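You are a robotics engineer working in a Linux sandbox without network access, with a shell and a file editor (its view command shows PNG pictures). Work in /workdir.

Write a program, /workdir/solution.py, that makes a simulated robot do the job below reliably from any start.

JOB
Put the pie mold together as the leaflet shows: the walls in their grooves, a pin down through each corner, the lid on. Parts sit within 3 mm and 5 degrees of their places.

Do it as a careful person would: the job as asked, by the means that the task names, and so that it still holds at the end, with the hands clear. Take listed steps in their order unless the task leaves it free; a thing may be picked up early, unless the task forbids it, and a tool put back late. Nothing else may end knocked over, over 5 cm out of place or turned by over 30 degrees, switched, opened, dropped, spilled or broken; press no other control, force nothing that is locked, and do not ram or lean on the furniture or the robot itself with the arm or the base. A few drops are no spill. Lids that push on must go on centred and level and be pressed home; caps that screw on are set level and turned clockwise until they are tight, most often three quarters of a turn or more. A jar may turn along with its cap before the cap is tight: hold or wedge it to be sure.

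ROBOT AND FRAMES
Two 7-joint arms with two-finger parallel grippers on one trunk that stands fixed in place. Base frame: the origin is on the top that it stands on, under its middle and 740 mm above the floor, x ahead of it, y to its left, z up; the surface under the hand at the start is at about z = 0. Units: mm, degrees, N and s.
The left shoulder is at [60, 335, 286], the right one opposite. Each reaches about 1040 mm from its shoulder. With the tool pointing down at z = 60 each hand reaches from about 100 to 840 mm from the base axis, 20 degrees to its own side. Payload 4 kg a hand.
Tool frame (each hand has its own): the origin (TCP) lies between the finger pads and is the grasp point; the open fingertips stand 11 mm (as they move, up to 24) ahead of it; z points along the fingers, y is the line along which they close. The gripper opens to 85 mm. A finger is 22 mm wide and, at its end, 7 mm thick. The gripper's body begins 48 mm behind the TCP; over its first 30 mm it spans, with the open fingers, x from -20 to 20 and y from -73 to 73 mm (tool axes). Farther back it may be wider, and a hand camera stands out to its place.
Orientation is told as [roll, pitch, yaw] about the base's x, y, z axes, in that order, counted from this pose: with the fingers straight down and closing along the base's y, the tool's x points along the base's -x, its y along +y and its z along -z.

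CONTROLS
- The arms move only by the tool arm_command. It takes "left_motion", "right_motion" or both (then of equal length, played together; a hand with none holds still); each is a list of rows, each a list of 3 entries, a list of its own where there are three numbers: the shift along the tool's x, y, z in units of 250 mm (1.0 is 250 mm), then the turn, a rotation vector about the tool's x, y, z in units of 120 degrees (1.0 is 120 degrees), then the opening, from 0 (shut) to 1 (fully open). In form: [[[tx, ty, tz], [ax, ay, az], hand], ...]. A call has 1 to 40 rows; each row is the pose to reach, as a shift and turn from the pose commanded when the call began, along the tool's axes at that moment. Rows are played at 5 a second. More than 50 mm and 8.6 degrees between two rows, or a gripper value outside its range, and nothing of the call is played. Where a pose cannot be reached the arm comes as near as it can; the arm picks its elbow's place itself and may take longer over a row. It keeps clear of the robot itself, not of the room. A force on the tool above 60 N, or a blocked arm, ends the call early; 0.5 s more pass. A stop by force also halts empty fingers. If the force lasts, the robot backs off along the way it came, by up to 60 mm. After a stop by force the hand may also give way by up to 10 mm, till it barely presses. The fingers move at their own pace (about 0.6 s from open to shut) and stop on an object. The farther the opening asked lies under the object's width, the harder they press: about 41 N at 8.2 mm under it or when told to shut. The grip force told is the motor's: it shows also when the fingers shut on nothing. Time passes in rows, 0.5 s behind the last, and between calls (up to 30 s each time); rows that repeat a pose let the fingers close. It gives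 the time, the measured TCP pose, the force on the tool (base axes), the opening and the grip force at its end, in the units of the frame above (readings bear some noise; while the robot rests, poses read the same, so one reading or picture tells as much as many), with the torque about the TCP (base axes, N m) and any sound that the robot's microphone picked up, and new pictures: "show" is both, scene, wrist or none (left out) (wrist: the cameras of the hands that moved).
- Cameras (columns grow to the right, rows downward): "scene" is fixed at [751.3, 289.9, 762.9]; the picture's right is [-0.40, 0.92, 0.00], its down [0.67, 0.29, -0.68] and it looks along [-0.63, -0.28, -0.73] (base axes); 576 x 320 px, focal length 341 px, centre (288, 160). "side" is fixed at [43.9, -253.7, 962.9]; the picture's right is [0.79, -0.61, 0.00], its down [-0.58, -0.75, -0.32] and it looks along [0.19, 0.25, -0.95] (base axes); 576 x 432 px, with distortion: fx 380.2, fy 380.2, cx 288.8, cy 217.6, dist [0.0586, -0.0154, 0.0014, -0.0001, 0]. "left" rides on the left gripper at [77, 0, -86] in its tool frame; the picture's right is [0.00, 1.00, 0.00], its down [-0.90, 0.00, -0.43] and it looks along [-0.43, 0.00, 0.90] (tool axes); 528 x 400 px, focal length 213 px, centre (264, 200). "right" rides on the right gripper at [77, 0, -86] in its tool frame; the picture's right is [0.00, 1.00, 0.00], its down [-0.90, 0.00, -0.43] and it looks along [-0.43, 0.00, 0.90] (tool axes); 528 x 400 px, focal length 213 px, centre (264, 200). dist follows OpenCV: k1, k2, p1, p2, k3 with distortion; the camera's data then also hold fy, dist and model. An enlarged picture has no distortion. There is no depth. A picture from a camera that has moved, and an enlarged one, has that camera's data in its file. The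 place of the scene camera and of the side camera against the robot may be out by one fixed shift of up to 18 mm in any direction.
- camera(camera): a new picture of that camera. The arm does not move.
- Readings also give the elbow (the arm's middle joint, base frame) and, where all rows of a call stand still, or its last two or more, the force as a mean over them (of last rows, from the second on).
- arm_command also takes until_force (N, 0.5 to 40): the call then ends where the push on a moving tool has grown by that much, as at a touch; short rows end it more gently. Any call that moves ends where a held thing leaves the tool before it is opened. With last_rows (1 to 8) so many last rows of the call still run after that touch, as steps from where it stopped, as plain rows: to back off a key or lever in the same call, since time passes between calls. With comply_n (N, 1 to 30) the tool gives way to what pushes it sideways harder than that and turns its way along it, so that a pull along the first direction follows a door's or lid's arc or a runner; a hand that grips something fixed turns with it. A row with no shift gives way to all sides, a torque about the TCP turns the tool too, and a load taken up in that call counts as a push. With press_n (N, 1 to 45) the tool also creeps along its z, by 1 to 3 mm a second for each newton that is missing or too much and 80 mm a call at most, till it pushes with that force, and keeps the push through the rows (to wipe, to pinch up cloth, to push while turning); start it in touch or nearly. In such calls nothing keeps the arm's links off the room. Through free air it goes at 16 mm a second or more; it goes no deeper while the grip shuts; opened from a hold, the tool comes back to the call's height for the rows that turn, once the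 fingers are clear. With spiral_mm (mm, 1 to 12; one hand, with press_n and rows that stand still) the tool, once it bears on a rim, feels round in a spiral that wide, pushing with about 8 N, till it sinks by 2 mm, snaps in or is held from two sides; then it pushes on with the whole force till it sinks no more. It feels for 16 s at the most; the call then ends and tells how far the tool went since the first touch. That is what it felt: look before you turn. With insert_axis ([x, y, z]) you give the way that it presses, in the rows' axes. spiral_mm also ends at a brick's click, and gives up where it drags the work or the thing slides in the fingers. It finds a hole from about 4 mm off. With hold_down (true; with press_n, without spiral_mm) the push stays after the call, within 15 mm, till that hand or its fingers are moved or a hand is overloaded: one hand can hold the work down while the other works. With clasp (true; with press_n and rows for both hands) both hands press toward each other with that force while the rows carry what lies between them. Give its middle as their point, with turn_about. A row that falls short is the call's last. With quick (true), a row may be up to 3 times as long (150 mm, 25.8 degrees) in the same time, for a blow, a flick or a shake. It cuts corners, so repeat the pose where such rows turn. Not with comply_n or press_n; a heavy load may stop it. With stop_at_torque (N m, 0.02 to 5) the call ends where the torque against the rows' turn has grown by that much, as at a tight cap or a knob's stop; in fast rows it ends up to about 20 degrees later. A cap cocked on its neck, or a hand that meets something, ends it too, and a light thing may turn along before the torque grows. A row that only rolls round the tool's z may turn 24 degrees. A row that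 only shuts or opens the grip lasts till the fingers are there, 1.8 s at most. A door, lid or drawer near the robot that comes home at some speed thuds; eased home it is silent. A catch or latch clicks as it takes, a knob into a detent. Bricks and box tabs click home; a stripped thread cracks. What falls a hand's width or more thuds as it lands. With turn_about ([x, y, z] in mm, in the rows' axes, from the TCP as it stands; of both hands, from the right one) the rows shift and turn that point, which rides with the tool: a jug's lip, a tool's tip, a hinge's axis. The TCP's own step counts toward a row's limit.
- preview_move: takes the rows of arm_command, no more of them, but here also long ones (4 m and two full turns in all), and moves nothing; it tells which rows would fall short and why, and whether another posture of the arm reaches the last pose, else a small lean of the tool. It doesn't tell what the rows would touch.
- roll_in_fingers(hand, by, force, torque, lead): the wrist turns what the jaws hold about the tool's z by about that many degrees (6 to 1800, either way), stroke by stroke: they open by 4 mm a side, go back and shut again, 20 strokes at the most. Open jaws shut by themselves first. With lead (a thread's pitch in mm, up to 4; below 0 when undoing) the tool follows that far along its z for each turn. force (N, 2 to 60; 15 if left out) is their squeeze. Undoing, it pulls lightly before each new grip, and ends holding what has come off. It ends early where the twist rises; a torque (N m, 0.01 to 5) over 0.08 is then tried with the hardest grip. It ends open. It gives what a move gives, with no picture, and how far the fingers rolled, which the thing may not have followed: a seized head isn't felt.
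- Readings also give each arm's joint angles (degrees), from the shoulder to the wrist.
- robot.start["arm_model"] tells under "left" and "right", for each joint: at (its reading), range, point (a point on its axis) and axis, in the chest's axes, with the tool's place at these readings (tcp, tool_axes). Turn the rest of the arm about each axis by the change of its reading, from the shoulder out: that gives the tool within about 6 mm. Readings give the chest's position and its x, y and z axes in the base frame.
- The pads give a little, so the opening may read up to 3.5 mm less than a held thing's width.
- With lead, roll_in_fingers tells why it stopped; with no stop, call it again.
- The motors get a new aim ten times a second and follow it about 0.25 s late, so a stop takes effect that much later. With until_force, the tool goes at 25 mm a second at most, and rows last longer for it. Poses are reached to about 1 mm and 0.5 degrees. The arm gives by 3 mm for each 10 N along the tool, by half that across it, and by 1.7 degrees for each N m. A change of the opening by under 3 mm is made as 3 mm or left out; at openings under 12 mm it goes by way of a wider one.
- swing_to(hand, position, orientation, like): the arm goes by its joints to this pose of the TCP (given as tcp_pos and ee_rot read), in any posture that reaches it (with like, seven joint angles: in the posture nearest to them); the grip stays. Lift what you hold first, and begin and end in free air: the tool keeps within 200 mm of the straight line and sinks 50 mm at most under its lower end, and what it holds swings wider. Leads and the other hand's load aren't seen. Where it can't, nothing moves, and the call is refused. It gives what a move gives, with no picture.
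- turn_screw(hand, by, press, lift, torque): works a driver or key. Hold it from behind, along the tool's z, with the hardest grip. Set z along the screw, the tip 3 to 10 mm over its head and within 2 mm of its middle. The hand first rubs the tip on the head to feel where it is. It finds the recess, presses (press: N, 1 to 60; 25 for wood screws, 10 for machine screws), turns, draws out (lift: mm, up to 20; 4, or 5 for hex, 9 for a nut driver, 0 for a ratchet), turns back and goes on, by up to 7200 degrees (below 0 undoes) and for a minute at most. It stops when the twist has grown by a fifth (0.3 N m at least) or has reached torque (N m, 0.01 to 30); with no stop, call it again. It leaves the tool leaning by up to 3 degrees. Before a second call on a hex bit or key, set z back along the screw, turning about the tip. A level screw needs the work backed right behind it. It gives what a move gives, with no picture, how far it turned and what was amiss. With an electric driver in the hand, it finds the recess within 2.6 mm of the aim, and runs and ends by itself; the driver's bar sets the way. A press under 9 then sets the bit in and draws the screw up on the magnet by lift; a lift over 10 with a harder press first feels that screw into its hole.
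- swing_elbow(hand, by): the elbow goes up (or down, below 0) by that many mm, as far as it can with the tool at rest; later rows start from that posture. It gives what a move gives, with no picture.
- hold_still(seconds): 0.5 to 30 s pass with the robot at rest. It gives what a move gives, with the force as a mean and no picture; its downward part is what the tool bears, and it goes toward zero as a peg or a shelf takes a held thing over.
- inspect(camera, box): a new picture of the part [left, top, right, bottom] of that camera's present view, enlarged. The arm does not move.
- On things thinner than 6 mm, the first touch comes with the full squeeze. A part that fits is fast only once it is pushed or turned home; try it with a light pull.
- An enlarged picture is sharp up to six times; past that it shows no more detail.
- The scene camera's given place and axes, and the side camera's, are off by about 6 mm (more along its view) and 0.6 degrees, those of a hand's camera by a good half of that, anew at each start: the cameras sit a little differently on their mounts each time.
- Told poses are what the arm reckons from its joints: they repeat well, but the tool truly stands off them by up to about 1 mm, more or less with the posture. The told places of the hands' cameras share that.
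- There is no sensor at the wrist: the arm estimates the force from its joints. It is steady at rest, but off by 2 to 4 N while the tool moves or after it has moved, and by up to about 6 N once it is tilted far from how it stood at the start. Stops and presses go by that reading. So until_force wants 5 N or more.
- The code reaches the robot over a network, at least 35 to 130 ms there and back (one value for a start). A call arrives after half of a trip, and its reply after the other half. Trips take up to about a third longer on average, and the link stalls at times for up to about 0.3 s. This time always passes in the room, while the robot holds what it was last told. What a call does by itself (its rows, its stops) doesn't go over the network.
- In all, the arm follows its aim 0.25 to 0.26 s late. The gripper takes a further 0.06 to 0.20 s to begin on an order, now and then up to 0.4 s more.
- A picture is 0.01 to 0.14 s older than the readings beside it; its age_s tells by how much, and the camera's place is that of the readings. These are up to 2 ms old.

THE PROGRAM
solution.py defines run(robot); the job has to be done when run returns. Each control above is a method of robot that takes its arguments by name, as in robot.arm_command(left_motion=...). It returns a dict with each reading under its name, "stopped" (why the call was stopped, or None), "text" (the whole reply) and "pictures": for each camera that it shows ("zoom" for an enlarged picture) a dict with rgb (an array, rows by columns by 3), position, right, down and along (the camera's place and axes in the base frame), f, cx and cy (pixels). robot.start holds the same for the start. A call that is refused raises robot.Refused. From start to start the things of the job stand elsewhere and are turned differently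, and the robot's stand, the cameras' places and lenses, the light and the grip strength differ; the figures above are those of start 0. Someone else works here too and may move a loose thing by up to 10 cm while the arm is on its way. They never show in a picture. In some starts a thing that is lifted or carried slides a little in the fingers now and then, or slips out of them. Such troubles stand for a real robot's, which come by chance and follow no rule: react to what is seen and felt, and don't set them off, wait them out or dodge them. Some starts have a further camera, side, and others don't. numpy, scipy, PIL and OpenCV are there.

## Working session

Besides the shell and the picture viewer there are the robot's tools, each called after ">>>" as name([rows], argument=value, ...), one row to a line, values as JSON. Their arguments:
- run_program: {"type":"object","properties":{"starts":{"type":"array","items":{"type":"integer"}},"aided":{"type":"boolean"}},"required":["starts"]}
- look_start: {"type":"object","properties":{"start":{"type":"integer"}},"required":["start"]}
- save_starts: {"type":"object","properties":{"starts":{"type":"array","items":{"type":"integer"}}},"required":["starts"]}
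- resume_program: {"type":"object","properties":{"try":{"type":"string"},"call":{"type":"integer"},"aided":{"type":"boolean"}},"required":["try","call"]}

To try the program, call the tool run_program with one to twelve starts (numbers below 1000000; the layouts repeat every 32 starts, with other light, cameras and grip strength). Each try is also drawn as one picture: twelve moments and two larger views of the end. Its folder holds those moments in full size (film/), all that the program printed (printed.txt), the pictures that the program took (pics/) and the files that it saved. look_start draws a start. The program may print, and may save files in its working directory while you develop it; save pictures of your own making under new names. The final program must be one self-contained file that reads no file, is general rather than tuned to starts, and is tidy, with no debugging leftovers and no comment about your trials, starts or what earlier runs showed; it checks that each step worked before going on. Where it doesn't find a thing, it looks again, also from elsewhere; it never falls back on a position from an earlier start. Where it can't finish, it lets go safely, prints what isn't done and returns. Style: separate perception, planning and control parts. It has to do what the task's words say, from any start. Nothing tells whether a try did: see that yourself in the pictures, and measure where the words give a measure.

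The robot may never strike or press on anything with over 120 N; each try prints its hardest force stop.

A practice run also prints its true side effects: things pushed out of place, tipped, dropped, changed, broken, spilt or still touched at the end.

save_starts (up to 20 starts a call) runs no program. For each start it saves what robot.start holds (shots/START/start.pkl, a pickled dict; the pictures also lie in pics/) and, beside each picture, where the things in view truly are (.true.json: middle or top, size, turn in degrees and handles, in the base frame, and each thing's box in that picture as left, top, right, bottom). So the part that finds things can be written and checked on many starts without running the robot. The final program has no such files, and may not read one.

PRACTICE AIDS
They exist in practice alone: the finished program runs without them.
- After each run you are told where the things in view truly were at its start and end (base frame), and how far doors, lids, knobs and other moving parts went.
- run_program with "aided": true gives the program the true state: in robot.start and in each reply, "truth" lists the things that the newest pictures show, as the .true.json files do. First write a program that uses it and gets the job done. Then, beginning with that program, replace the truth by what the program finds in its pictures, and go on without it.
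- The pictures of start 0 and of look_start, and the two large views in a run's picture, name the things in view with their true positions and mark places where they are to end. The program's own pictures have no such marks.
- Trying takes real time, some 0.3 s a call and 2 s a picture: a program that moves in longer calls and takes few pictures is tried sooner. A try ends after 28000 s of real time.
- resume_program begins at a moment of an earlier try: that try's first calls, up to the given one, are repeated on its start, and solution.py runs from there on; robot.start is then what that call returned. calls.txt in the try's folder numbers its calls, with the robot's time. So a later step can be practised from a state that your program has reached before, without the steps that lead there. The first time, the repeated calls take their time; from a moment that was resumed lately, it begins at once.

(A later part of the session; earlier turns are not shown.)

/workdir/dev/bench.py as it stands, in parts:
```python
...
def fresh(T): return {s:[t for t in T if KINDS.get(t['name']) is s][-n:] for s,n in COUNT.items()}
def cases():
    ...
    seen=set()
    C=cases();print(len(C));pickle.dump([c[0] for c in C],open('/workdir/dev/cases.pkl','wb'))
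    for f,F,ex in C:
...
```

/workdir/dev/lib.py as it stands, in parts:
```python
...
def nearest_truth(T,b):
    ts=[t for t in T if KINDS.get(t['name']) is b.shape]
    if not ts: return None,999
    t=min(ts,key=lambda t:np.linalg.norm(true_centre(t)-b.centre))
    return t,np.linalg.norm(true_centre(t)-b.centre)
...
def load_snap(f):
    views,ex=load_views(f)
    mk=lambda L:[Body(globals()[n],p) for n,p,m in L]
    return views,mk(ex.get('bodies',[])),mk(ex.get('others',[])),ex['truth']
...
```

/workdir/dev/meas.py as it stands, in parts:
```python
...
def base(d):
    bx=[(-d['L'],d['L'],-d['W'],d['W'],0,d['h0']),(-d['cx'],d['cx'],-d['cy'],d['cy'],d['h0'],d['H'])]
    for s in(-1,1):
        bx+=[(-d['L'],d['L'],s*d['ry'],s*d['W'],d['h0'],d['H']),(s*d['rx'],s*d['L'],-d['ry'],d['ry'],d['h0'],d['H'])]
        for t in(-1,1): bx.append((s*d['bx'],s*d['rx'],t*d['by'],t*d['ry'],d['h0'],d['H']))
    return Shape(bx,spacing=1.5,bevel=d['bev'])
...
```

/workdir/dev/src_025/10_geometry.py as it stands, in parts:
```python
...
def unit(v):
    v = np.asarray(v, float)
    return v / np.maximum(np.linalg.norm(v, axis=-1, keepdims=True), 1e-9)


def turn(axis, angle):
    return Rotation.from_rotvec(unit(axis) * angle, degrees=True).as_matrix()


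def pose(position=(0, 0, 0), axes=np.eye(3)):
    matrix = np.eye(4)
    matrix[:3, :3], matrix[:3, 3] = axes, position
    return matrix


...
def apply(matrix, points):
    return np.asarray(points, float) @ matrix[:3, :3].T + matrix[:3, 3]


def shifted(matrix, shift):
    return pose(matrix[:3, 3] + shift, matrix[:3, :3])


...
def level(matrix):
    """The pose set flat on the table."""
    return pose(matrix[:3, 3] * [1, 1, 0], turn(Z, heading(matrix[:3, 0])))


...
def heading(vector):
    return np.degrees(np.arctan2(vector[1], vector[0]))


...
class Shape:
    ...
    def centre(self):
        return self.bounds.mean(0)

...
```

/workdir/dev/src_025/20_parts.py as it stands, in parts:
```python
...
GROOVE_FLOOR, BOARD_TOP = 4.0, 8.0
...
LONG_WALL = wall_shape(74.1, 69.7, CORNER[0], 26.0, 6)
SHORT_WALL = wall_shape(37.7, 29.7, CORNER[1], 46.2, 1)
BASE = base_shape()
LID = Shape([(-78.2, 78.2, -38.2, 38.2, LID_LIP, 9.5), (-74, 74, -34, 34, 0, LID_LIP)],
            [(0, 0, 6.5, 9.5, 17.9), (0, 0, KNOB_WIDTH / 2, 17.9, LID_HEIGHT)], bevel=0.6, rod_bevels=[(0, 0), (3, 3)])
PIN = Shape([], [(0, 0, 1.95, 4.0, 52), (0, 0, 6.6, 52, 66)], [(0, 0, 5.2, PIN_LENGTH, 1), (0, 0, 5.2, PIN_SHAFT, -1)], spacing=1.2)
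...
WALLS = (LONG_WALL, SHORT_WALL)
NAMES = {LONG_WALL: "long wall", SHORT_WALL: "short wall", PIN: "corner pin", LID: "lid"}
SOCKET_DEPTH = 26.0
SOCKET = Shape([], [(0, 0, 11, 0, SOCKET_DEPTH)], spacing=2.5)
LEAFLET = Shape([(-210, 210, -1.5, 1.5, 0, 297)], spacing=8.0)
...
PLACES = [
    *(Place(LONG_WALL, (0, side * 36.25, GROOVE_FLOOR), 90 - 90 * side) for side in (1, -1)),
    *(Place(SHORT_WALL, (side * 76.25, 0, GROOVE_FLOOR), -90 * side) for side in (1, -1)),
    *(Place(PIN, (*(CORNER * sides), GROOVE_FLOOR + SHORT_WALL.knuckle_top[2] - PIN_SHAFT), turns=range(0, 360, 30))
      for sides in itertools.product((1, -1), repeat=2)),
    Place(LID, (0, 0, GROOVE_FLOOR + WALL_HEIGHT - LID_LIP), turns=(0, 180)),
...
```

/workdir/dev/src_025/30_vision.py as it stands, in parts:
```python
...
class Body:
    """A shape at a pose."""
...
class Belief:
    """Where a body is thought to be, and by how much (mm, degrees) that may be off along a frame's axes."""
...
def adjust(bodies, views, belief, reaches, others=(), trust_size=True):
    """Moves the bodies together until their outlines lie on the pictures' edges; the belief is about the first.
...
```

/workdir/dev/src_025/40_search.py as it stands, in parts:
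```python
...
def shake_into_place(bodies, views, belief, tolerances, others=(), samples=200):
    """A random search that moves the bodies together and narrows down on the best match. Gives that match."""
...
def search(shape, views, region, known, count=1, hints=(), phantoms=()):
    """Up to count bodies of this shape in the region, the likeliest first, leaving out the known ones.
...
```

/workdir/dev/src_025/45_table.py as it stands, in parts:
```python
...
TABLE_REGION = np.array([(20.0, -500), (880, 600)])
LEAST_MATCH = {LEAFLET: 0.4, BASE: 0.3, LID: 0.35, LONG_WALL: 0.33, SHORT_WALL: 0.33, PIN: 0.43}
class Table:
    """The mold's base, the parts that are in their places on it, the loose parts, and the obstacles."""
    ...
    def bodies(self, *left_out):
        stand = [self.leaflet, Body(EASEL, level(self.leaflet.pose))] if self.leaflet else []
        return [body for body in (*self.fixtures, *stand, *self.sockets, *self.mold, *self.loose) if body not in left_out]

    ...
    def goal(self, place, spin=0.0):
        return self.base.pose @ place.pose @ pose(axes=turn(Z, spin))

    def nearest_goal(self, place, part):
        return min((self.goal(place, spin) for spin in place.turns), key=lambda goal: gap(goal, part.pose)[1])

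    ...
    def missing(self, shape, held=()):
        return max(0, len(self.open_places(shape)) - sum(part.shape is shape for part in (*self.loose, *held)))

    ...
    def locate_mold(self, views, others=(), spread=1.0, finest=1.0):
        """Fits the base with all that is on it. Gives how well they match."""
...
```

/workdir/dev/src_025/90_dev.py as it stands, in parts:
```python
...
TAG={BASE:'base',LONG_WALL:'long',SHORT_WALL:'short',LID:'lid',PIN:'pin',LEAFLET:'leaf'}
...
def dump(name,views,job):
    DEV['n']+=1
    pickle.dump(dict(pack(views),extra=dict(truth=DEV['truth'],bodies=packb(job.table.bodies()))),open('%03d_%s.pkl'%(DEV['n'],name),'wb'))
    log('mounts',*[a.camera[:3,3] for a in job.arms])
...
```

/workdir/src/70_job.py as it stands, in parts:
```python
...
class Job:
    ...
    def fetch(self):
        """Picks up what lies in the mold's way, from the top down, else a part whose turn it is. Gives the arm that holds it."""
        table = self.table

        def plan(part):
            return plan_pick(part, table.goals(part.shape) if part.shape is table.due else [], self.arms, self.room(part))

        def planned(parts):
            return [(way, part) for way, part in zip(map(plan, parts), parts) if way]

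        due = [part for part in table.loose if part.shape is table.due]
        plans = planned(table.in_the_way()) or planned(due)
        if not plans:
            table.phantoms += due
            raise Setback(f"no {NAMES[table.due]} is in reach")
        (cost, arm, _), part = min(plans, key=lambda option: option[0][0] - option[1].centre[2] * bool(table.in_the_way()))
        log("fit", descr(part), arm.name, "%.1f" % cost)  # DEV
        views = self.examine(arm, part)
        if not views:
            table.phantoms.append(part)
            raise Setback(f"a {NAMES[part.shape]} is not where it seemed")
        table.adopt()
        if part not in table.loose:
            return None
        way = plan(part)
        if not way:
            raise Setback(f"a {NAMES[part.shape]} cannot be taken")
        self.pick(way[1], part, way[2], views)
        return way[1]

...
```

View /workdir/dev/m.png

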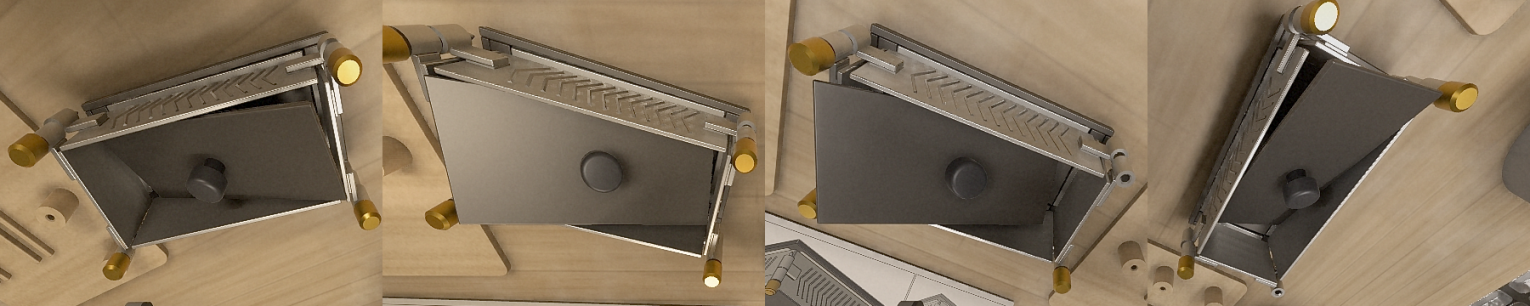

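```bash
cd /workdir; cat > dev/t_lid.py <<'E'
exec(open('/workdir/dev/bench.py').read().split("if __name__")[0])
log=lambda *a:None
R=[]
for d in sorted(glob.glob('/workdir/runs/0[2-9]*_start*')):
    if not os.path.exists(d+'/printed.txt') or 'is together' not in open(d+'/printed.txt').read(): continue
    f=sorted(glob.glob(d+'/*_inspect.pkl'))[-1]
    views,B,O,T=load_snap(f)
    if not T or len(views)<2: continue
    F=fresh(T);base=B[0];lid=[b for b in B if b.shape is LID][0]
    ax=base.pose[:3,:3]
    tr=(np.array(F[LID][0]['centre'])-F[BASE][0]['centre'])@ax
    rel=[]
    for v in views:
        t=Table([np.array([60,330,0.]),np.array([60,-330,0.])]);t.base=Body(BASE,base.pose)
        for b in B[1:]:
            pl=min((p for p in PLACES if p.shape is b.shape),key=lambda p:np.linalg.norm(t.goal(p)[:3,3]-b.pose[:3,3]));t.placed[pl]=Body(b.shape,b.pose)
        t.locate_mold([v],spread=0.6,finest=0.7)
        l=t.placed[PLACES[-1]];others=t.bodies()
        r0=(l.centre-t.base.centre)@ax
        for b in (t.base,l):
            bel=Belief(b.pose,(2,2,0.05,0.05,0.05,0.5))
            shake_into_place([b],[v],bel,np.geomspace(2,.6,6),others)
            adjust([b],[v],bel,[.7,.5,.4,.4,.4],others)
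        rel.append([r0,(l.centre-t.base.centre)@ax])
    rel=np.array(rel)
    R.append([*tr[:2],*rel[:,0].mean(0)[:2],*rel[:,1].mean(0)[:2]])
    print(d[14:],'true',tr[:2].round(1),'now',rel[:,0].mean(0)[:2].round(1),'new',rel[:,1].mean(0)[:2].round(1),rel[0,1,:2].round(1),rel[1,1,:2].round(1))
R=np.array(R);print(R.std(0),(R[:,2:4]-R[:,:2]).std(0),(R[:,4:]-R[:,:2]).std(0))
E
python dev/t_lid.py
```

```text
021_start12 true [ 1.1 -0.3] now [-0.2 -0.6] new [ 0.6 -0.7] [ 1.3 -0.5] [-0.2 -0.9]
021_start2 true [-1.1  0.2] now [-0.3  0.2] new [-0.3  0.5] [-0.5  1.2] [-0.1 -0.1]
021_start3 true [0.4 0.7] now [-0.  -0.2] new [-0.  0.] [-0.1  0.5] [ 0.1 -0.5]
021_start4 true [ 0.6 -0.7] now [ 0.6 -0. ] new [ 0.6 -0.4] [0.4 0.4] [ 0.9 -1.1]
021_start5 true [ 0.5 -1. ] now [ 0.4 -0.4] new [ 0.7 -0.8] [ 0.9 -0.2] [ 0.6 -1.3]
021_start7 true [1.2 1.8] now [-0.1  0. ] new [-0.1  0.1] [-0.   0.3] [-0.2 -0.2]
023_start14 true [ 0.7 -0. ] now [0.  0.4] new [0.1 0.3] [0.2 1.4] [ 0.1 -0.8]
023_start18 true [-0.1 -0.6] now [-0.1 -0.2] new [-0.4 -1.1] [-0.5 -0.7] [-0.3 -1.4]
023_start19 true [ 0.8 -0.9] now [ 0.5 -0.2] new [ 0.5 -0.6] [ 0.8 -0.2] [ 0.2 -1. ]
023_start28 true [-0.1 -0.1] now [-0.1  0.3] new [0.3 0.6] [0.5 1.5] [ 0.1 -0.4]
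023_start31 true [-0.   0.8] now [-0.2  0.5] new [-0.3  0.2] [-0.4  0.8] [-0.3 -0.3]
024_start33 true [-0.1  0.6] now [0.  0.8] new [0.1 0.6] [0.2 1.3] [-0.1 -0.2]
024_start40 true [ 0.2 -0.3] now [0.2 0.9] new [0.2 0.2] [0.6 1. ] [-0.2 -0.6]
024_start41 true [ 0.4 -0.2] now [0.5 0.1] new [0.8 0.1] [1.3 1.2] [ 0.4 -1. ]
024_start43 true [0.  0.7] now [0.  0.9] new [-0.1  0.6] [-0.2  1.5] [-0.1 -0.2]
024_start45 true [-0.1 -0.4] now [-0.5  0. ] new [-1.2  0.1] [-0.4  0.4] [-1.9 -0.2]
024_start47 true [-2.2  0.8] now [-0.8  0.3] new [-1.1  0.3] [-0.8  0.8] [-1.5 -0.2]
024_start48 true [ 0.5 -0.6] now [0.3 0.3] new [0.9 0.4] [0.7 0.4] [1.1 0.4]
024_start49 true [ 0.7 -0.7] now [0.3 0.6] new [ 0.6 -0.1] [0.7 1. ] [ 0.6 -1.3]
024_start50 true [ 0.7 -0.4] now [ 0.1 -0. ] new [ 0.2 -0.5] [0.3 0.3] [ 0.1 -1.3]
024_start52 true [-0.2 -0.2] now [-0.1 -0.1] new [-0.5 -0.2] [-0.5  0.4] [-0.6 -0.7]
024_start56 true [-0.3  1. ] now [-0.1  0.7] new [-0.4  0.7] [0.5 1.8] [-1.2 -0.3]
025_start50 true [ 0.6 -0.4] now [ 0.4 -0.1] new [ 0.5 -0.6] [ 0.9 -0.2] [ 0.2 -1.1]
025_start51 true [0.  0.1] now [0.  0.2] new [ 0.1 -0.1] [0.5 0.9] [-0.3 -1. ]
025_start53 true [1.7 0.8] now [0.6 0.6] new [1.2 0.5] [1.3 1.3] [ 1.  -0.4]
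025_start54 true [ 0.5 -0.3] now [0.4 0.7] new [0.5 0.4] [1.3 2.1] [-0.4 -1.4]
025_start55 true [-0.1 -0.3] now [0.4 0.1] new [ 0.5 -0.4] [0.4 0.3] [ 0.5 -1. ]
025_start56 true [-0.3 -1.1] now [0.1 0.2] new [0.1 0.2] [0.2 0.5] [ 0.1 -0.1]
025_start57 true [ 1.5 -0.9] now [ 0.5 -0.3] new [ 0.7 -1. ] [ 0.7 -0.7] [ 0.7 -1.4]
025_start58 true [-0.2  0.4] now [-0.5 -0.6] new [-1.2 -0.7] [-0.7  0.4] [-1.7 -1.8]
025_start59 true [1.5 0.6] now [0.6 0.8] new [0.9 0.9] [1.  1.7] [0.9 0. ]
025_start60 true [0.  0.5] now [-0.3  0. ] new [-0.7  0.3] [-0.1  1.4] [-1.4 -0.9]
025_start61 true [0.9 0.3] now [0.4 0.3] new [0.3 0.4] [0.7 1. ] [-0.1 -0.2]
025_start62 true [ 0.4 -0.7] now [0.6 0.1] new [ 0.6 -0.4] [1.1 0.6] [ 0.1 -1.4]
026_start71 true [ 0.5 -1.8] now [ 0.1 -0.3] new [ 0.  -0.4] [0.3 1.6] [-0.2 -2.3]
026_start74 true [0.9 0.1] now [0.6 0.5] new [0.7 0.6] [1.2 0.8] [0.2 0.5]
026_start76 true [0.5 0.7] now [0.5 0.5] new [0.2 0.3] [0.8 1.2] [-0.3 -0.5]
026_start78 true [-0.5  0.6] now [-0.6 -0.4] new [-0.6 -0.2] [-0.6  0.6] [-0.7 -1.1]
[0.72 0.72 0.37 0.4  0.59 0.5 ] [0.53 0.69] [0.51 0.62]
```

```bash
cd /workdir; dev/L 71 | tail -22; ls runs/026_start71/film | head -20; python - <<'E'
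exec(open('/workdir/dev/bench.py').read().split("if __name__")[0])
f=sorted(glob.glob('runs/026_start71/*_inspect.pkl'))[-1]
views,B,O,T=load_snap(f)
for t in T[-14:]: print(t)
E
```

```text
1090 load lid 0.64 [234.3 81. 127.5] yaw=-105.9 lean=0.6 <[0.3 -0. -0.5] 0 t1> [-0.7 0. 0.6 0.1 0.1 0.1]
1090 mold 0.68 base 0.00 [235.4 79.5 5.8] yaw=-105.9 lean=0.6 <[-0.6 -0.5 1.8] 0 t0>
1090 rel [-1.42 -0.14 46.73 0.03 -0.22 -0.03]
1095 feel False [-0. -0.3 0.2] [1. -0.3 -0.5]
1098 load lid 0.60 [234.2 79.2 109.1] yaw=-105.9 lean=0.7 <[1.2 -0.8 -0.9] 0 t1> [-0.7 0. 0.7 0.1 0.1 0.1]
1098 mold 0.70 base 0.00 [235.5 79.8 5.4] yaw=-105.8 lean=0.7 <[-0.5 -0.2 1.4] 0 t0>
1098 rel [0.6 0.09 28.71 -0.28 0.52 -0.04]
1103 feel False [0.6 0. 0.1] [1.8 -0.4 -1.2]
1106 load lid 0.64 [234.9 80.3 95.9] yaw=-105.6 lean=0.9 <[0.9 0.3 -1.1] -1 t1> [-0.5 0. 0.6 0. 0.1 0.1]
1106 mold 0.70 base 0.00 [235.8 80.1 5.4] yaw=-105.9 lean=0.8 <[-0.2 0.1 1.4] 0 t0>
1106 rel [-0.28 0.31 15.49 -0.03 0.16 0.33]
1111 feel False [-0.7 0.1 1.] [0.9 0.5 1.3]
1111 left -2.5
1125 sits long 0.54 [196.3 92.2 36.6] yaw=73.9 lean=1.8 <[0.3 0.2 -0.4] -0 t1> [0. 0.6] 0.5
1125 sits long 0.55 [274.1 69.7 36.8] yaw=-106.1 lean=1.0 <[0.1 0.7 -0.2] -0 t0> [-0.3 0.3] -0.9
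1125 sits short 0.52 [257.6 158.2 38.] yaw=-16.0 lean=1.0 <[0.6 0.2 1.] -1 t0> [0.1 0.2] 0.1
1125 sits short 0.49 [212.6 3.1 39.] yaw=164.0 lean=0.7 <[-0.4 1.1 2.] 0 t2> [-0.6 0.1] 1.7
1125 sits pin 0.70 [300.8 149.4 55.1] yaw=-15.9 lean=1.8 <[-0.2 -0.6 1.1] 0 t0> [0. -0.] -0.6
1125 sits pin 0.70 [253.8 -12.7 55.2] yaw=14.0 lean=1.0 <[-1.2 1.3 1.2] 0 t2> [-0.7 -0.1] -0.9
1125 sits pin 0.69 [169.1 11.3 54.9] yaw=164.0 lean=0.8 <[0.1 1.3 0.9] 0 t2> [-0.3 -0.5] 0.4
1125 sits pin 0.69 [215.4 173.3 53.5] yaw=-16.0 lean=1.2 <[0.4 -0.7 -0.5] 0 t0> [-0.3 -0.5] -0.6
1125 sits lid 0.70 [233.5 80.9 79.1] yaw=-105.8 lean=0.7 <[0.5 0.9 0.1] -1 t0> [-1.1 0.1] 0.4
00_0s.png
01_39s.png
02_115s.png
03_165s.png
04_265s.png
05_371s.png
06_599s.png
07_827s.png
08_1020s.png
09_1191s.png
10_1466s.png
11_1713s.png
{'name': 'pie mold lid', 'centre': [281.0, -11.0, 125.0], 'size': [156.0, 76.0, 32.0], 'yaw': -156.0, 'tilt': 1, 'foot_top_z': [108.0, 142.0]}
{'name': 'pie mold base', 'centre': [236.0, 80.0, 4.0], 'size': [175.0, 95.0, 8.0], 'yaw': -106.0, 'tilt': 0, 'foot_top_z': [0.0, 8.0]}
{'name': 'long mold wall', 'centre': [274.0, 69.0, 37.0], 'size': [181.0, 20.0, 66.0], 'yaw': 74.0, 'tilt': 0, 'foot_top_z': [4.0, 70.0]}
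{'name': 'short mold wall', 'centre': [213.0, 2.0, 37.0], 'size': [101.0, 20.0, 66.0], 'yaw': -16.0, 'tilt': 2, 'foot_top_z': [4.0, 70.0]}
{'name': 'long mold wall', 'centre': [196.0, 92.0, 37.0], 'size': [181.0, 20.0, 66.0], 'yaw': -106.0, 'tilt': 1, 'foot_top_z': [4.0, 70.0]}
{'name': 'short mold wall', 'centre': [257.0, 158.0, 37.0], 'size': [101.0, 20.0, 66.0], 'yaw': 165.0, 'tilt': 0, 'foot_top_z': [4.0, 70.0]}
{'name': 'corner pin', 'centre': [215.0, 174.0, 54.0], 'size': [14.0, 14.0, 68.0], 'yaw': -106.0, 'tilt': 0, 'foot_top_z': [20.0, 88.0]}
{'name': 'corner pin', 'centre': [301.0, 150.0, 54.0], 'size': [14.0, 14.0, 68.0], 'yaw': -99.0, 'tilt': 0, 'foot_top_z': [20.0, 88.0]}
{'name': 'corner pin', 'centre': [169.0, 10.0, 54.0], 'size': [14.0, 14.0, 68.0], 'yaw': 74.0, 'tilt': 2, 'foot_top_z': [20.0, 88.0]}
{'name': 'corner pin', 'centre': [255.0, -14.0, 54.0], 'size': [14.0, 14.0, 68.0], 'yaw': -75.0, 'tilt': 2, 'foot_top_z': [19.0, 88.0]}
{'name': 'pie mold lid', 'centre': [233.0, 80.0, 79.0], 'size': [156.0, 76.0, 32.0], 'yaw': -105.0, 'tilt': 0, 'foot_top_z': [63.0, 95.0]}
{'name': 'mold parts board', 'centre': [295.0, 310.0, 17.0], 'size': [200.0, 210.0, 34.0], 'yaw': -90.0, 'tilt': 0, 'foot_top_z': [0.0, 34.0]}
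{'name': 'leaflet', 'centre': [545.0, 80.0, 133.0], 'size': [420.0, 193.0, 265.0], 'yaw': -90.0, 'tilt': 0, 'foot_top_z': [0.0, 265.0]}
{'name': 'mold parts board', 'centre': [295.0, -150.0, 17.0], 'size': [200.0, 210.0, 34.0], 'yaw': -90.0, 'tilt': 0, 'foot_top_z': [0.0, 34.0]}
```

```bash
cd /workdir; cat > dev/t_lid.py <<'E'
exec(open('/workdir/dev/bench.py').read().split("if __name__")[0])
log=lambda *a:None
R=[]
def est(views,base,B,mode):
    out=[]
    for v in views:
        bs=Body(BASE,level(base.pose));
        lid0=[b for b in B if b.shape is LID][0]
        l=Body(LID,shifted(level(lid0.pose),63*Z))
        others=[b for b in B if b.shape not in (BASE,LID)]+[bs,l]
        bel=Belief(bs.pose,(2,2,mode[0],0.01,0.01,0.7))
        shake_into_place([bs,l],[v],bel,np.geomspace(2,.6,6),others)
        adjust([bs,l],[v],bel,[.7,.5],others)
        for b in (bs,l):
            bel=Belief(b.pose,(1.5,1.5,0.01,0.01,0.01,0.5))
            if mode[1]: shake_into_place([b],[v],bel,np.geomspace(1.5,.5,5),others)
            adjust([b],[v],bel,[1,.7,.5,.4,.4],others)
        out.append((l.centre-bs.centre)[:2])
    return np.array(out)
for d in sorted(glob.glob('/workdir/runs/0[2-9]*_start*')):
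    if not os.path.exists(d+'/printed.txt') or 'is together' not in open(d+'/printed.txt').read(): continue
    f=sorted(glob.glob(d+'/*_inspect.pkl'))[-1]
    views,B,O,T=load_snap(f)
    if not T or len(views)<2: continue
    F=fresh(T);base=B[0]
    ax=level(base.pose)[:2,:2]
    tr=(np.array(F[LID][0]['centre'])-F[BASE][0]['centre'])[:2]@ax
    walls=(np.mean([t['centre'] for s in WALLS for t in F[s]],0)-F[BASE][0]['centre'])[:2]@ax
    pins=(np.mean([t['centre'] for t in F[PIN]],0)-F[BASE][0]['centre'])[:2]@ax
    E=[est(views,base,B,m)@ax for m in ((1,1),(1,0),(0.01,1))]
    R.append([tr,*[e.mean(0) for e in E]])
    print(d[14:],'true',tr.round(1),'walls',walls.round(1),'pins',pins.round(1),*[e.mean(0).round(1) for e in E],E[0].ravel().round(1))
R=np.array(R);print(R.std(0),(R-R[:,:1]).std(0),(R-R[:,:1]).mean(0))
E
python dev/t_lid.py
```

```text
021_start12 true [ 1. -1.] walls [0. 0.] pins [0.8 0.2] [ 0.5 -1.3] [ 0.5 -1.3] [ 0.4 -1.4] [ 0.6 -1.2  0.4 -1.4]
021_start2 true [-1.9 -0.5] walls [-0.6  0.3] pins [-0.4 -0.4] [-2.3 -0.1] [-1.4 -0.6] [-1.3 -0.3] [-2.8  0.3 -1.8 -0.6]
021_start3 true [0. 0.] walls [ 0.  -0.5] pins [ 0.3 -0.5] [-0.6 -0.8] [-0.7 -0.7] [-0.5 -0.7] [-1.  -0.9 -0.2 -0.6]
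021_start4 true [ 0.4 -0.9] walls [ 0.1 -0.2] pins [-0.4 -0.4] [ 0.7 -0.7] [ 0.4 -0.7] [ 0.5 -0.9] [ 0.5 -0.6  0.9 -0.9]
021_start5 true [ 0.2 -1. ] walls [-0.3  0.2] pins [0.1 0.5] [ 0.3 -0.8] [ 0.3 -0.8] [ 0.3 -1. ] [ 0.5 -0.6  0.1 -1. ]
021_start7 true [1.7 1.5] walls [0.  0.8] pins [0.3 0.9] [0.4 0.4] [0.4 0.4] [0.7 0.5] [ 0.2 -0.   0.7  0.9]
023_start14 true [ 1.2 -0.7] walls [-0.1  0.2] pins [0.4 0.4] [ 1.  -0.8] [ 0.4 -0.8] [ 0.6 -1. ] [ 1.1 -0.5  0.8 -1.1]
023_start18 true [-0.2 -1. ] walls [0.3 0.2] pins [ 0.2 -0. ] [-0.4 -1.4] [-0.4 -1.2] [-0.6 -1.6] [-0.7 -1.6 -0.2 -1.3]
023_start19 true [ 1. -2.] walls [-0.  -0.2] pins [ 0.2 -0.3] [ 0.9 -1.6] [ 1.  -1.8] [ 0.8 -1.9] [ 0.8 -1.4  1.1 -1.8]
023_start28 true [-0. -1.] walls [-0.  -0.2] pins [-0.3 -0.2] [ 0.4 -0.8] [-0.1 -0.8] [-0.1 -1.1] [-0.3 -0.6  1.  -1. ]
023_start31 true [0. 0.] walls [0.2 0.5] pins [-0.   0.7] [-0.6 -0.2] [-0.3 -0.3] [-0.5 -0.7] [-0.7 -0.4 -0.4 -0. ]
024_start33 true [0. 0.] walls [0.4 0.4] pins [0.4 0.7] [0.7 0.2] [0.7 0.1] [0.3 0. ] [ 0.3  0.6  1.1 -0.1]
024_start40 true [ 0.4 -1.4] walls [ 0.8 -0.2] pins [ 0.3 -0.5] [ 0.2 -1. ] [ 0.2 -1. ] [-0.2 -1. ] [-0.3 -0.8  0.7 -1.2]
024_start41 true [ 0.5 -0.9] walls [-0.6 -0. ] pins [0. 0.] [ 0.9 -1. ] [ 0.8 -1. ] [ 1. -1.] [ 1.  -0.6  0.8 -1.4]
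024_start43 true [0. 0.] walls [-0.3 -0.2] pins [-0.5  0.3] [-0.2 -0.3] [-0.2 -0.2] [-0.1 -0.2] [-0.9 -0.1  0.5 -0.4]
024_start45 true [0. 0.] walls [ 0.2 -0.5] pins [ 0.2 -0.8] [-0.5  0.6] [-0.6  0.2] [-0.9  1. ] [-0.7  1.  -0.4  0.3]
024_start47 true [-2.   0.3] walls [-0.7  0.1] pins [-1.   0.1] [-0.9 -0.1] [-0.8 -0.1] [-1.  -0.5] [-0.7  0.1 -1.  -0.3]
024_start48 true [ 1. -1.] walls [-0.2 -0.3] pins [-0.2 -0. ] [1.2 0.2] [1.2 0.2] [1.3 0.2] [ 1.  -0.1  1.5  0.5]
024_start49 true [ 0.7 -1.2] walls [0.1 0.2] pins [0.1 0.2] [ 0.2 -0.9] [ 0.3 -0.8] [ 0.5 -1.2] [-0.4 -0.9  0.9 -0.9]
024_start50 true [ 0.8 -1.2] walls [-0.5  0.1] pins [-0.4  0.6] [ 0.3 -1.1] [ 0.5 -1. ] [ 0.5 -1.1] [ 0.3 -0.6  0.4 -1.5]
024_start52 true [-0. -1.] walls [-1.   0.5] pins [-0.7  0.5] [-0.6 -1.1] [-0.3 -1.1] [-0.5 -1.2] [-0.5 -0.7 -0.8 -1.6]
024_start56 true [0. 0.] walls [-0.   0.7] pins [-0.3  0.2] [ 0.2 -0.6] [-0.2 -0.6] [ 0.  -0.7] [-0.6 -0.4  1.  -0.8]
025_start50 true [ 0.8 -1.1] walls [ 0.2 -0. ] pins [0.5 0.2] [ 0.6 -1.3] [ 0.5 -1.2] [ 0.5 -1.4] [ 0.4 -1.3  0.8 -1.4]
025_start51 true [-0. -1.] walls [0. 0.] pins [0.5 0.5] [-0.5 -0.9] [-0.5 -1. ] [-0.2 -1.2] [-0.3 -0.6 -0.6 -1.2]
025_start53 true [2.  0.1] walls [-0.   0.2] pins [0. 0.] [ 0.9 -0.1] [ 0.9 -0.2] [ 1.2 -0.1] [ 0.5  0.2  1.2 -0.4]
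025_start54 true [ 0.7 -1.2] walls [-0.4  0.6] pins [-0.5  0.1] [ 1.1 -1.6] [ 1.1 -1.2] [ 1.4 -1.4] [ 0.7 -1.1  1.5 -2.1]
025_start55 true [ 0.1 -1. ] walls [-0.8  0.2] pins [-0.3  0.2] [ 0.  -1.1] [-0.2 -1.4] [-0.  -1.4] [-0.3 -0.7  0.4 -1.5]
025_start56 true [ 0.1 -2. ] walls [ 0.3 -0.5] pins [ 0.3 -0.2] [ 0.1 -1. ] [ 0.1 -1. ] [ 0.2 -0.9] [-0.3 -1.1  0.6 -0.9]
025_start57 true [ 1.8 -1.3] walls [0. 0.] pins [0.5 0.2] [ 0.8 -1.1] [ 0.8 -0.9] [ 1.  -1.2] [ 0.8 -0.8  0.7 -1.5]
025_start58 true [-0.1  1. ] walls [-0.3  0.5] pins [0. 0.] [-0.7  0.4] [-0.7  0.4] [-0.9  0.3] [-0.5  0.5 -0.9  0.3]
025_start59 true [ 1.9 -0.5] walls [0.5 0.1] pins [0.8 0.1] [ 1.3 -0.5] [ 1.2 -0.5] [ 1.4 -0. ] [ 1.3 -0.1  1.3 -0.9]
025_start60 true [0. 0.] walls [0. 0.] pins [-0.  -0.5] [-0.7  0.1] [-0.6  0.1] [-0.8 -0.2] [-1.   0.2 -0.4 -0.1]
025_start61 true [1.  0.1] walls [0.7 0.3] pins [0.7 1. ] [ 0.3 -0. ] [ 0.3 -0.1] [0.5 0.1] [ 0.3  0.2  0.4 -0.3]
025_start62 true [ 0.5 -1.3] walls [-0.5  0.2] pins [-0.1  0.3] [ 0.8 -1.2] [ 0.8 -1.3] [ 0.6 -1.4] [ 0.6 -0.8  1.  -1.7]
026_start71 true [ 0.8 -2.9] walls [ 0. -1.] pins [ 0.3 -1. ] [ 0.6 -2.2] [ 0.6 -2.1] [ 0.3 -2.5] [ 0.3 -1.6  0.8 -2.8]
026_start74 true [ 0.8 -0.5] walls [0.5 0.8] pins [0.5 0.8] [ 0.7 -0.2] [ 0.7 -0.9] [ 0.7 -0.1] [ 0.6 -0.5  0.8 -0. ]
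026_start76 true [ 1. -0.] walls [0.  0.2] pins [0.3 0.5] [ 0.7 -0.6] [ 0.7 -0.6] [ 1.  -0.7] [ 0.1 -0.5  1.4 -0.7]
026_start78 true [-0.3  1. ] walls [-0.1  0.2] pins [0.2 0.1] [0.2 0.2] [0.3 0.3] [-0.2  0.3] [ 0.3  0.6  0.2 -0.2]
[[0.83 0.85]
 [0.72 0.65]
 [0.63 0.59]
 [0.7  0.72]] [[0.   0.  ]
 [0.5  0.47]
 [0.51 0.45]
 [0.45 0.5 ]] [[ 0.    0.  ]
 [-0.2  -0.02]
 [-0.21 -0.04]
 [-0.21 -0.1 ]]
```

```bash
cd /workdir; cat > /tmp/a.py <<'E'
src=open('/workdir/dev/t_lid.py').read().split("for d in sorted")[0];exec(src)
R=[]
for d in sorted(glob.glob('/workdir/runs/0[2-9]*_start*')):
    if not os.path.exists(d+'/printed.txt') or 'is together' not in open(d+'/printed.txt').read(): continue
    f=sorted(glob.glob(d+'/*_inspect.pkl'))[-1]
    views,B,O,T=load_snap(f)
    if not T or len(views)<2: continue
    F=fresh(T);base=B[0]
    tr=(np.array(F[LID][0]['centre'])-F[BASE][0]['centre'])[:2]
    e=est(views,base,B,(1,0)).mean(0);o=(0.3*tr+0.7*e)
    v2,B2,O2,T2=load_snap(sorted(glob.glob(d+'/*_sight.pkl'))[-1])
    if B2[0].shape is not LID: continue
    hand=v2[0].shot.hand[0].pose;hx=unit(hand[:2,0]);hy=np.array([-hx[1],hx[0]])
    up=B2[1].pose[:3,2]
    rel=(B2[0].centre-B2[1].centre)[:2]
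    R.append([*o,*(o@level(base.pose)[:2,:2]),o@hx,o@hy,up[:2]@hx*75,up[:2]@hy*75])
    print(d[14:],'yaw %.0f hand %.0f'%(heading(base.pose[:3,0]),heading(hx)),np.round(R[-1],1))
R=np.array(R);print(R.mean(0),R.std(0));print(np.corrcoef(R[:,4],R[:,6])[0,1],np.corrcoef(R[:,5],R[:,7])[0,1])
E
python /tmp/a.py | tail -42
```

```text
021_start12 yaw 93 hand 3 [ 1.2  0.7  0.6 -1.2  1.2  0.6  0.8  0.4]
021_start2 yaw 74 hand -18 [ 0.2 -1.7 -1.6 -0.6  0.7 -1.5  0.9 -0.7]
021_start3 yaw 90 hand 180 [ 0.5 -0.5 -0.5 -0.5 -0.5  0.5  0.6 -0.4]
021_start4 yaw 68 hand -22 [ 0.8  0.1  0.4 -0.7  0.7  0.4  0.5  0.2]
021_start5 yaw 79 hand -12 [ 0.9  0.1  0.3 -0.8  0.8  0.3  0.8  0.1]
021_start7 yaw 74 hand 164 [-0.5  1.   0.8  0.8  0.8 -0.8  1.  -0.2]
023_start14 yaw 75 hand -15 [ 0.9  0.4  0.6 -0.8  0.8  0.6  0.7  0.5]
023_start18 yaw 10 hand -81 [-0.2 -1.1 -0.4 -1.1  1.1 -0.4  0.4 -0. ]
023_start19 yaw 91 hand 1 [ 1.8  1.   1.  -1.9  1.9  1.   1.1  0.1]
023_start28 yaw 92 hand 2 [ 0.8 -0.1 -0.1 -0.8  0.8 -0.1  0.9  0.1]
023_start31 yaw 87 hand -2 [ 0.2 -0.2 -0.2 -0.2  0.2 -0.2  0.8  0. ]
024_start33 yaw 104 hand 14 [-0.2  0.5  0.5  0.1 -0.1  0.5  0.6  0.1]
024_start40 yaw 120 hand 30 [ 0.8  0.8  0.3 -1.1  1.1  0.3  1.1  0.1]
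024_start41 yaw 59 hand -30 [ 1.2  0.1  0.7 -1.   1.   0.7  0.7  0.1]
024_start43 yaw 92 hand 2 [ 0.1 -0.1 -0.1 -0.1  0.1 -0.1  0.7 -0. ]
024_start45 yaw 91 hand -179 [-0.1 -0.4 -0.4  0.1  0.1  0.4  0.4 -0.1]
024_start47 yaw 97 hand 7 [ 0.2 -1.1 -1.1 -0.   0.  -1.1  0.6  0.2]
024_start48 yaw 89 hand -2 [ 0.2  1.1  1.1 -0.1  0.1  1.1  0.4  0.5]
024_start49 yaw 105 hand 16 [ 0.8  0.6  0.4 -0.9  0.9  0.4  0.5 -0. ]
024_start50 yaw 10 hand -80 [ 0.8 -0.9  0.6 -1.1  1.1  0.6  0.7  0.1]
024_start52 yaw 93 hand 3 [ 1.1 -0.2 -0.2 -1.1  1.1 -0.2  0.8  0.1]
024_start56 yaw 88 hand -2 [ 0.4 -0.2 -0.2 -0.4  0.4 -0.2  1.   0.3]
025_start50 yaw 9 hand -81 [ 0.8 -1.1  0.6 -1.2  1.2  0.6  0.8  0.2]
025_start51 yaw 91 hand 1 [ 1.  -0.3 -0.3 -1.   1.  -0.3  1.1 -0. ]
025_start53 yaw 86 hand -3 [ 0.2  1.2  1.3 -0.1  0.1  1.3  0.7  0.3]
025_start54 yaw 105 hand 15 [ 0.9  1.3  1.  -1.2  1.2  1.   0.9  0.2]
025_start55 yaw 87 hand -4 [ 1.2 -0.2 -0.1 -1.3  1.3 -0.1  0.7  0.1]
025_start56 yaw 88 hand -1 [ 1.3  0.1  0.1 -1.3  1.3  0.1  0.9  0.3]
025_start57 yaw 98 hand 8 [ 0.8  1.2  1.1 -1.   1.   1.1  0.4  0.3]
025_start58 yaw 83 hand 172 [-0.6 -0.5 -0.5  0.6  0.6  0.5  0.6 -0.1]
025_start59 yaw 105 hand 15 [ 0.1  1.5  1.5 -0.5  0.5  1.4  1.1  0.4]
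025_start60 yaw 92 hand 2 [-0.  -0.4 -0.4  0.  -0.  -0.4  0.5 -0. ]
025_start61 yaw 87 hand -3 [ 0.1  0.5  0.5 -0.1  0.   0.5  0.2  0.1]
025_start62 yaw 115 hand 25 [ 0.9  1.2  0.7 -1.3  1.3  0.7  0.6  0.1]
026_start71 yaw -106 hand 164 [-2.4 -0.   0.7 -2.4  2.4  0.7  1.1  0.3]
026_start74 yaw 122 hand 32 [ 0.2  1.   0.7 -0.8  0.8  0.7  0.6 -0.1]
026_start76 yaw 92 hand 3 [ 0.4  0.8  0.8 -0.4  0.4  0.8  0.7  0.5]
026_start78 yaw 75 hand 165 [-0.4  0.2  0.1  0.5  0.5 -0.1  0.3 -0.2]
[ 0.43  0.17  0.27 -0.66  0.74  0.3   0.72  0.1 ] [0.73 0.78 0.66 0.65 0.56 0.64 0.23 0.24]
0.48077292948847955 0.5721199293453164
```

```bash
cd /workdir; cat > dev/t_level.py <<'E'
exec(open('/workdir/dev/bench.py').read().split("if __name__")[0])
log=lambda *a:None
from multiprocessing import Pool
rb=rough_belief
def mk(B):
    t=Table([np.array([60,330,0.]),np.array([60,-330,0.])]);t.base=Body(BASE,B[0].pose)
    for b in B[1:]:
        pl=min((p for p in PLACES if p.shape is b.shape),key=lambda p:np.linalg.norm(t.goal(p)[:3,3]-b.pose[:3,3]));t.placed[pl]=Body(b.shape,b.pose)
    return t
def locate(self, views, others, spread, finest, tilt, own):
    others = [*self.bodies(), *others]
    self.base.pose=shifted(level(self.base.pose),self.base.pose[2,3]*Z)
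    for place, part in self.placed.items():
        part.pose = self.nearest_goal(place, part)
    a=3*spread;belief = Belief(level(self.base.pose),(a,a,1.0,tilt,tilt,2*spread))
    shake_into_place(self.mold, views, belief, np.geomspace(3.5 * spread, 1.2 * finest, 7), others)
    adjust(self.mold, views, belief, finest * np.array([1.5, 1.2, 1]), others)
    adjust([self.base], views, Belief(self.base.pose, (own, own, 0.5, min(tilt,.1), min(tilt,.1), 0.3)), [finest] * 3, others)
def one(f):
    views,B,O,T=load_snap(f)
    load=B[0]
    if load.shape is PIN or not T: return
    F=fresh(T);tl,d=nearest_truth(T,load);tb=F[BASE][0]
    if d>3 or load.centre[2]>load.shape.centre[2]+(100 if load.shape is LID else 50): return
    t=mk(B[1:]);pl=min((p for p in PLACES if p.shape is load.shape),key=lambda p:np.linalg.norm(t.goal(p)[:3,3]-load.pose[:3,3]))
    hand=views[0].shot.hand[0].pose;hx=unit(hand[:3,0]*[1,1,0]);H=np.stack([hx,np.cross(Z,hx),Z],1)
    le=load.centre-tl['centre'];out=[]
    def err(base):
        yaw=tb['yaw']+180*round((heading(base[:3,0])-tb['yaw'])/180)
        tp=pose((*tb['centre'][:2],0),turn(Z,heading(base[:3,0])))
        return [*(((base@pl.pose)[:3,3]-(tp@pl.pose)[:3,3]-le)@H),(heading(base[:3,0])-yaw)]
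    out.append(err(t.base.pose));out.append(err(shifted(level(t.base.pose),t.base.pose[2,3]*Z)))
    for tilt,own in ((0.02,0.5),(0.02,1.0),(0.07,0.5)):
        t=mk(B[1:]);locate(t,views,[load],0.4,0.6,tilt,own);out.append(err(t.base.pose))
    return TAG[load.shape],out
if __name__=='__main__':
    fs=sorted(glob.glob('/workdir/runs/02[45]*/*_sight.pkl'))
    R=[r for r in Pool(2).map(one,fs,8) if r]
    for k in ('long','short','lid'):
        A=np.array([r[1] for r in R if r[0]==k]);print(k,len(A))
        for i,n in enumerate(('now','levelled','tilt.02','own1','tilt.07')): print('  %-9s'%n,'mean',A[:,i].mean(0).round(2),'std',A[:,i].std(0).round(2))
E
time python dev/t_level.py
```

```text
long 96
  now       mean [-0.32  0.15 -0.29 -0.12] std [0.44 0.55 0.74 0.31]
  levelled  mean [-0.32  0.15 -0.22 -0.12] std [0.44 0.56 0.75 0.31]
  tilt.02   mean [-0.33  0.14 -0.27 -0.12] std [0.44 0.56 0.79 0.32]
  own1      mean [-0.33  0.14 -0.27 -0.12] std [0.44 0.56 0.79 0.32]
  tilt.07   mean [-0.33  0.14 -0.27 -0.12] std [0.44 0.56 0.78 0.32]
short 198
  now       mean [-0.4  -0.04 -0.42 -0.07] std [0.53 0.53 0.68 0.33]
  levelled  mean [-0.42 -0.04 -0.24 -0.07] std [0.53 0.53 0.64 0.33]
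  tilt.02   mean [-0.19 -0.04 -0.05 -0.06] std [0.49 0.52 0.65 0.32]
  own1      mean [-0.2  -0.05 -0.05 -0.06] std [0.49 0.52 0.65 0.32]
  tilt.07   mean [-0.23 -0.04 -0.11 -0.06] std [0.5  0.51 0.64 0.32]
lid 46
  now       mean [ 0.53  0.23  1.79 -0.02] std [0.54 0.51 0.48 0.32]
  levelled  mean [-0.06  0.11  1.79 -0.02] std [0.52 0.46 0.49 0.32]
  tilt.02   mean [ 0.45  0.15  1.29 -0.06] std [0.5  0.48 0.48 0.34]
  own1      mean [ 0.43  0.15  1.25 -0.06] std [0.51 0.47 0.48 0.34]
  tilt.07   mean [ 0.49  0.16  1.43 -0.05] std [0.53 0.48 0.48 0.35]
real	2m36.034s
user	5m4.251s
sys	0m1.571s
```

```bash
cd /workdir; cat > dev/t_search.py <<'E'
exec(open('/workdir/dev/bench.py').read().split("if __name__")[0])
log=lambda *a:None
from multiprocessing import Pool
def one(f):
    t0=time.process_time()
    views,B,_,T=load_snap(f);F=fresh(T);res=[]
    t=Table([np.array([60,330,0.]),np.array([60,-330,0.])])
    for b in B:
        if b.shape is LEAFLET: t.leaflet=b
        elif b.shape is BASE: t.base=b
    if not t.base: return f,res,0
    rest={s:list(F[s]) for s in NAMES}
    for pl in PLACES:
        g=Body(pl.shape,t.goal(pl))
        near=[x for x in rest[pl.shape] if np.linalg.norm(g.centre-x['centre'])<6 and x['tilt']<8]
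        if near and pl.shape is not LID and all(e in t.placed for e in pl.footing): t.placed[pl]=g;rest[pl.shape].remove(near[0])
    for shape in (LID,PIN,LONG_WALL,SHORT_WALL):
        n=t.missing(shape)
        if not n: continue
        tr=[x for x in rest[shape] if x['centre'][2]<100];unknown=len(tr)<n
        found=search(shape,views,TABLE_REGION,t.bodies(),n+1)
        if 'tipped' in search.__code__.co_varnames and shape is not PIN and sum(b.match>LEAST_MATCH[shape] for b in found)<n:
            found=search(shape,views,TABLE_REGION,t.bodies(),n+1,tipped=True)
        for rank,b in enumerate(found):
            near=[x for x in tr if np.linalg.norm(b.centre-x['centre'])<14]
            if near:
                tr.remove(near[0]);t.loose.append(b);x=near[0]
                res.append(('true',TAG[shape],b.match,rank<n,np.linalg.norm(b.centre-x['centre']),b.lean,x['tilt'],b.centre.round()))
            else: res.append(('unknown' if unknown else 'phantom',TAG[shape],b.match,rank<n,0,b.lean,0,b.centre.round()))
        res+=[('miss',TAG[shape],0,False,0,0,x['tilt'],np.array(x['centre'])) for x in tr]
        for pin in t.loose if shape is PIN else ():
            if pin.shape is PIN and pin.lean<10 and abs(pin.pose[2,3]-BOARD_TOP)<3: t.sockets.append(Body(SOCKET,pose(apply(pin.pose,SOCKET_DEPTH*Z)-SOCKET_DEPTH*Z)))
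    return f,res,time.process_time()-t0
def report(R):
    A=[(f[14:-11],*r) for f,res,_ in R for r in res]
    print('cases',len(R),'cpu %.1f'%np.mean([r[2] for r in R]))
    for k in ('lid','pin','long','short'):
        tr=[a for a in A if a[1]=='true' and a[2]==k];ph=[a for a in A if a[1]=='phantom' and a[2]==k]
        for nm,sel in (('upright',[a for a in tr if a[7]<45]),('lying',[a for a in tr if a[7]>=45])):
            if sel: print(k,nm,len(sel),'match',np.percentile([a[3] for a in sel],[0,5,50]).round(2),'err',np.percentile([a[5] for a in sel],[50,95,100]).round(1),'outranked',sum(not a[4] for a in sel),'lean off',sum(abs(a[6]-a[7])>7 for a in sel))
        print(k,'phantoms',len(ph),np.percentile([a[3] for a in ph] or [0],[50,90,100]).round(2))
    lim={'lid':LEAST_MATCH[LID],'pin':LEAST_MATCH[PIN],'long':LEAST_MATCH[LONG_WALL],'short':LEAST_MATCH[SHORT_WALL]}
    for a in A:
        if a[1]=='miss' or (a[1]=='true' and (a[3]<lim[a[2]] or not a[4])) or (a[1] in('phantom','unknown') and a[3]>lim[a[2]] and a[4]): print(' ',a[0],a[1],a[2],'%.2f'%a[3],'lean %.0f t%d'%(a[6],a[7]),a[8])
if __name__=='__main__':
    fs=pickle.load(open('/workdir/dev/cases.pkl','rb'))
    fs=[f for f in fs if '/021_' not in f]
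    if len(sys.argv)>2: fs=[f for f in fs if re.search(sys.argv[2],f)]
    R=Pool(2).map(one,fs,1);pickle.dump(R,open('/workdir/dev/bench_%s.pkl'%sys.argv[1],'wb'));report(R)
E
cp -r src dev/src_026; (time python dev/t_search.py base) > dev/bench_base.txt 2>&1 &
sleep 575; cat /workdir/dev/bench_base.txt
```

```text
(no output)
```

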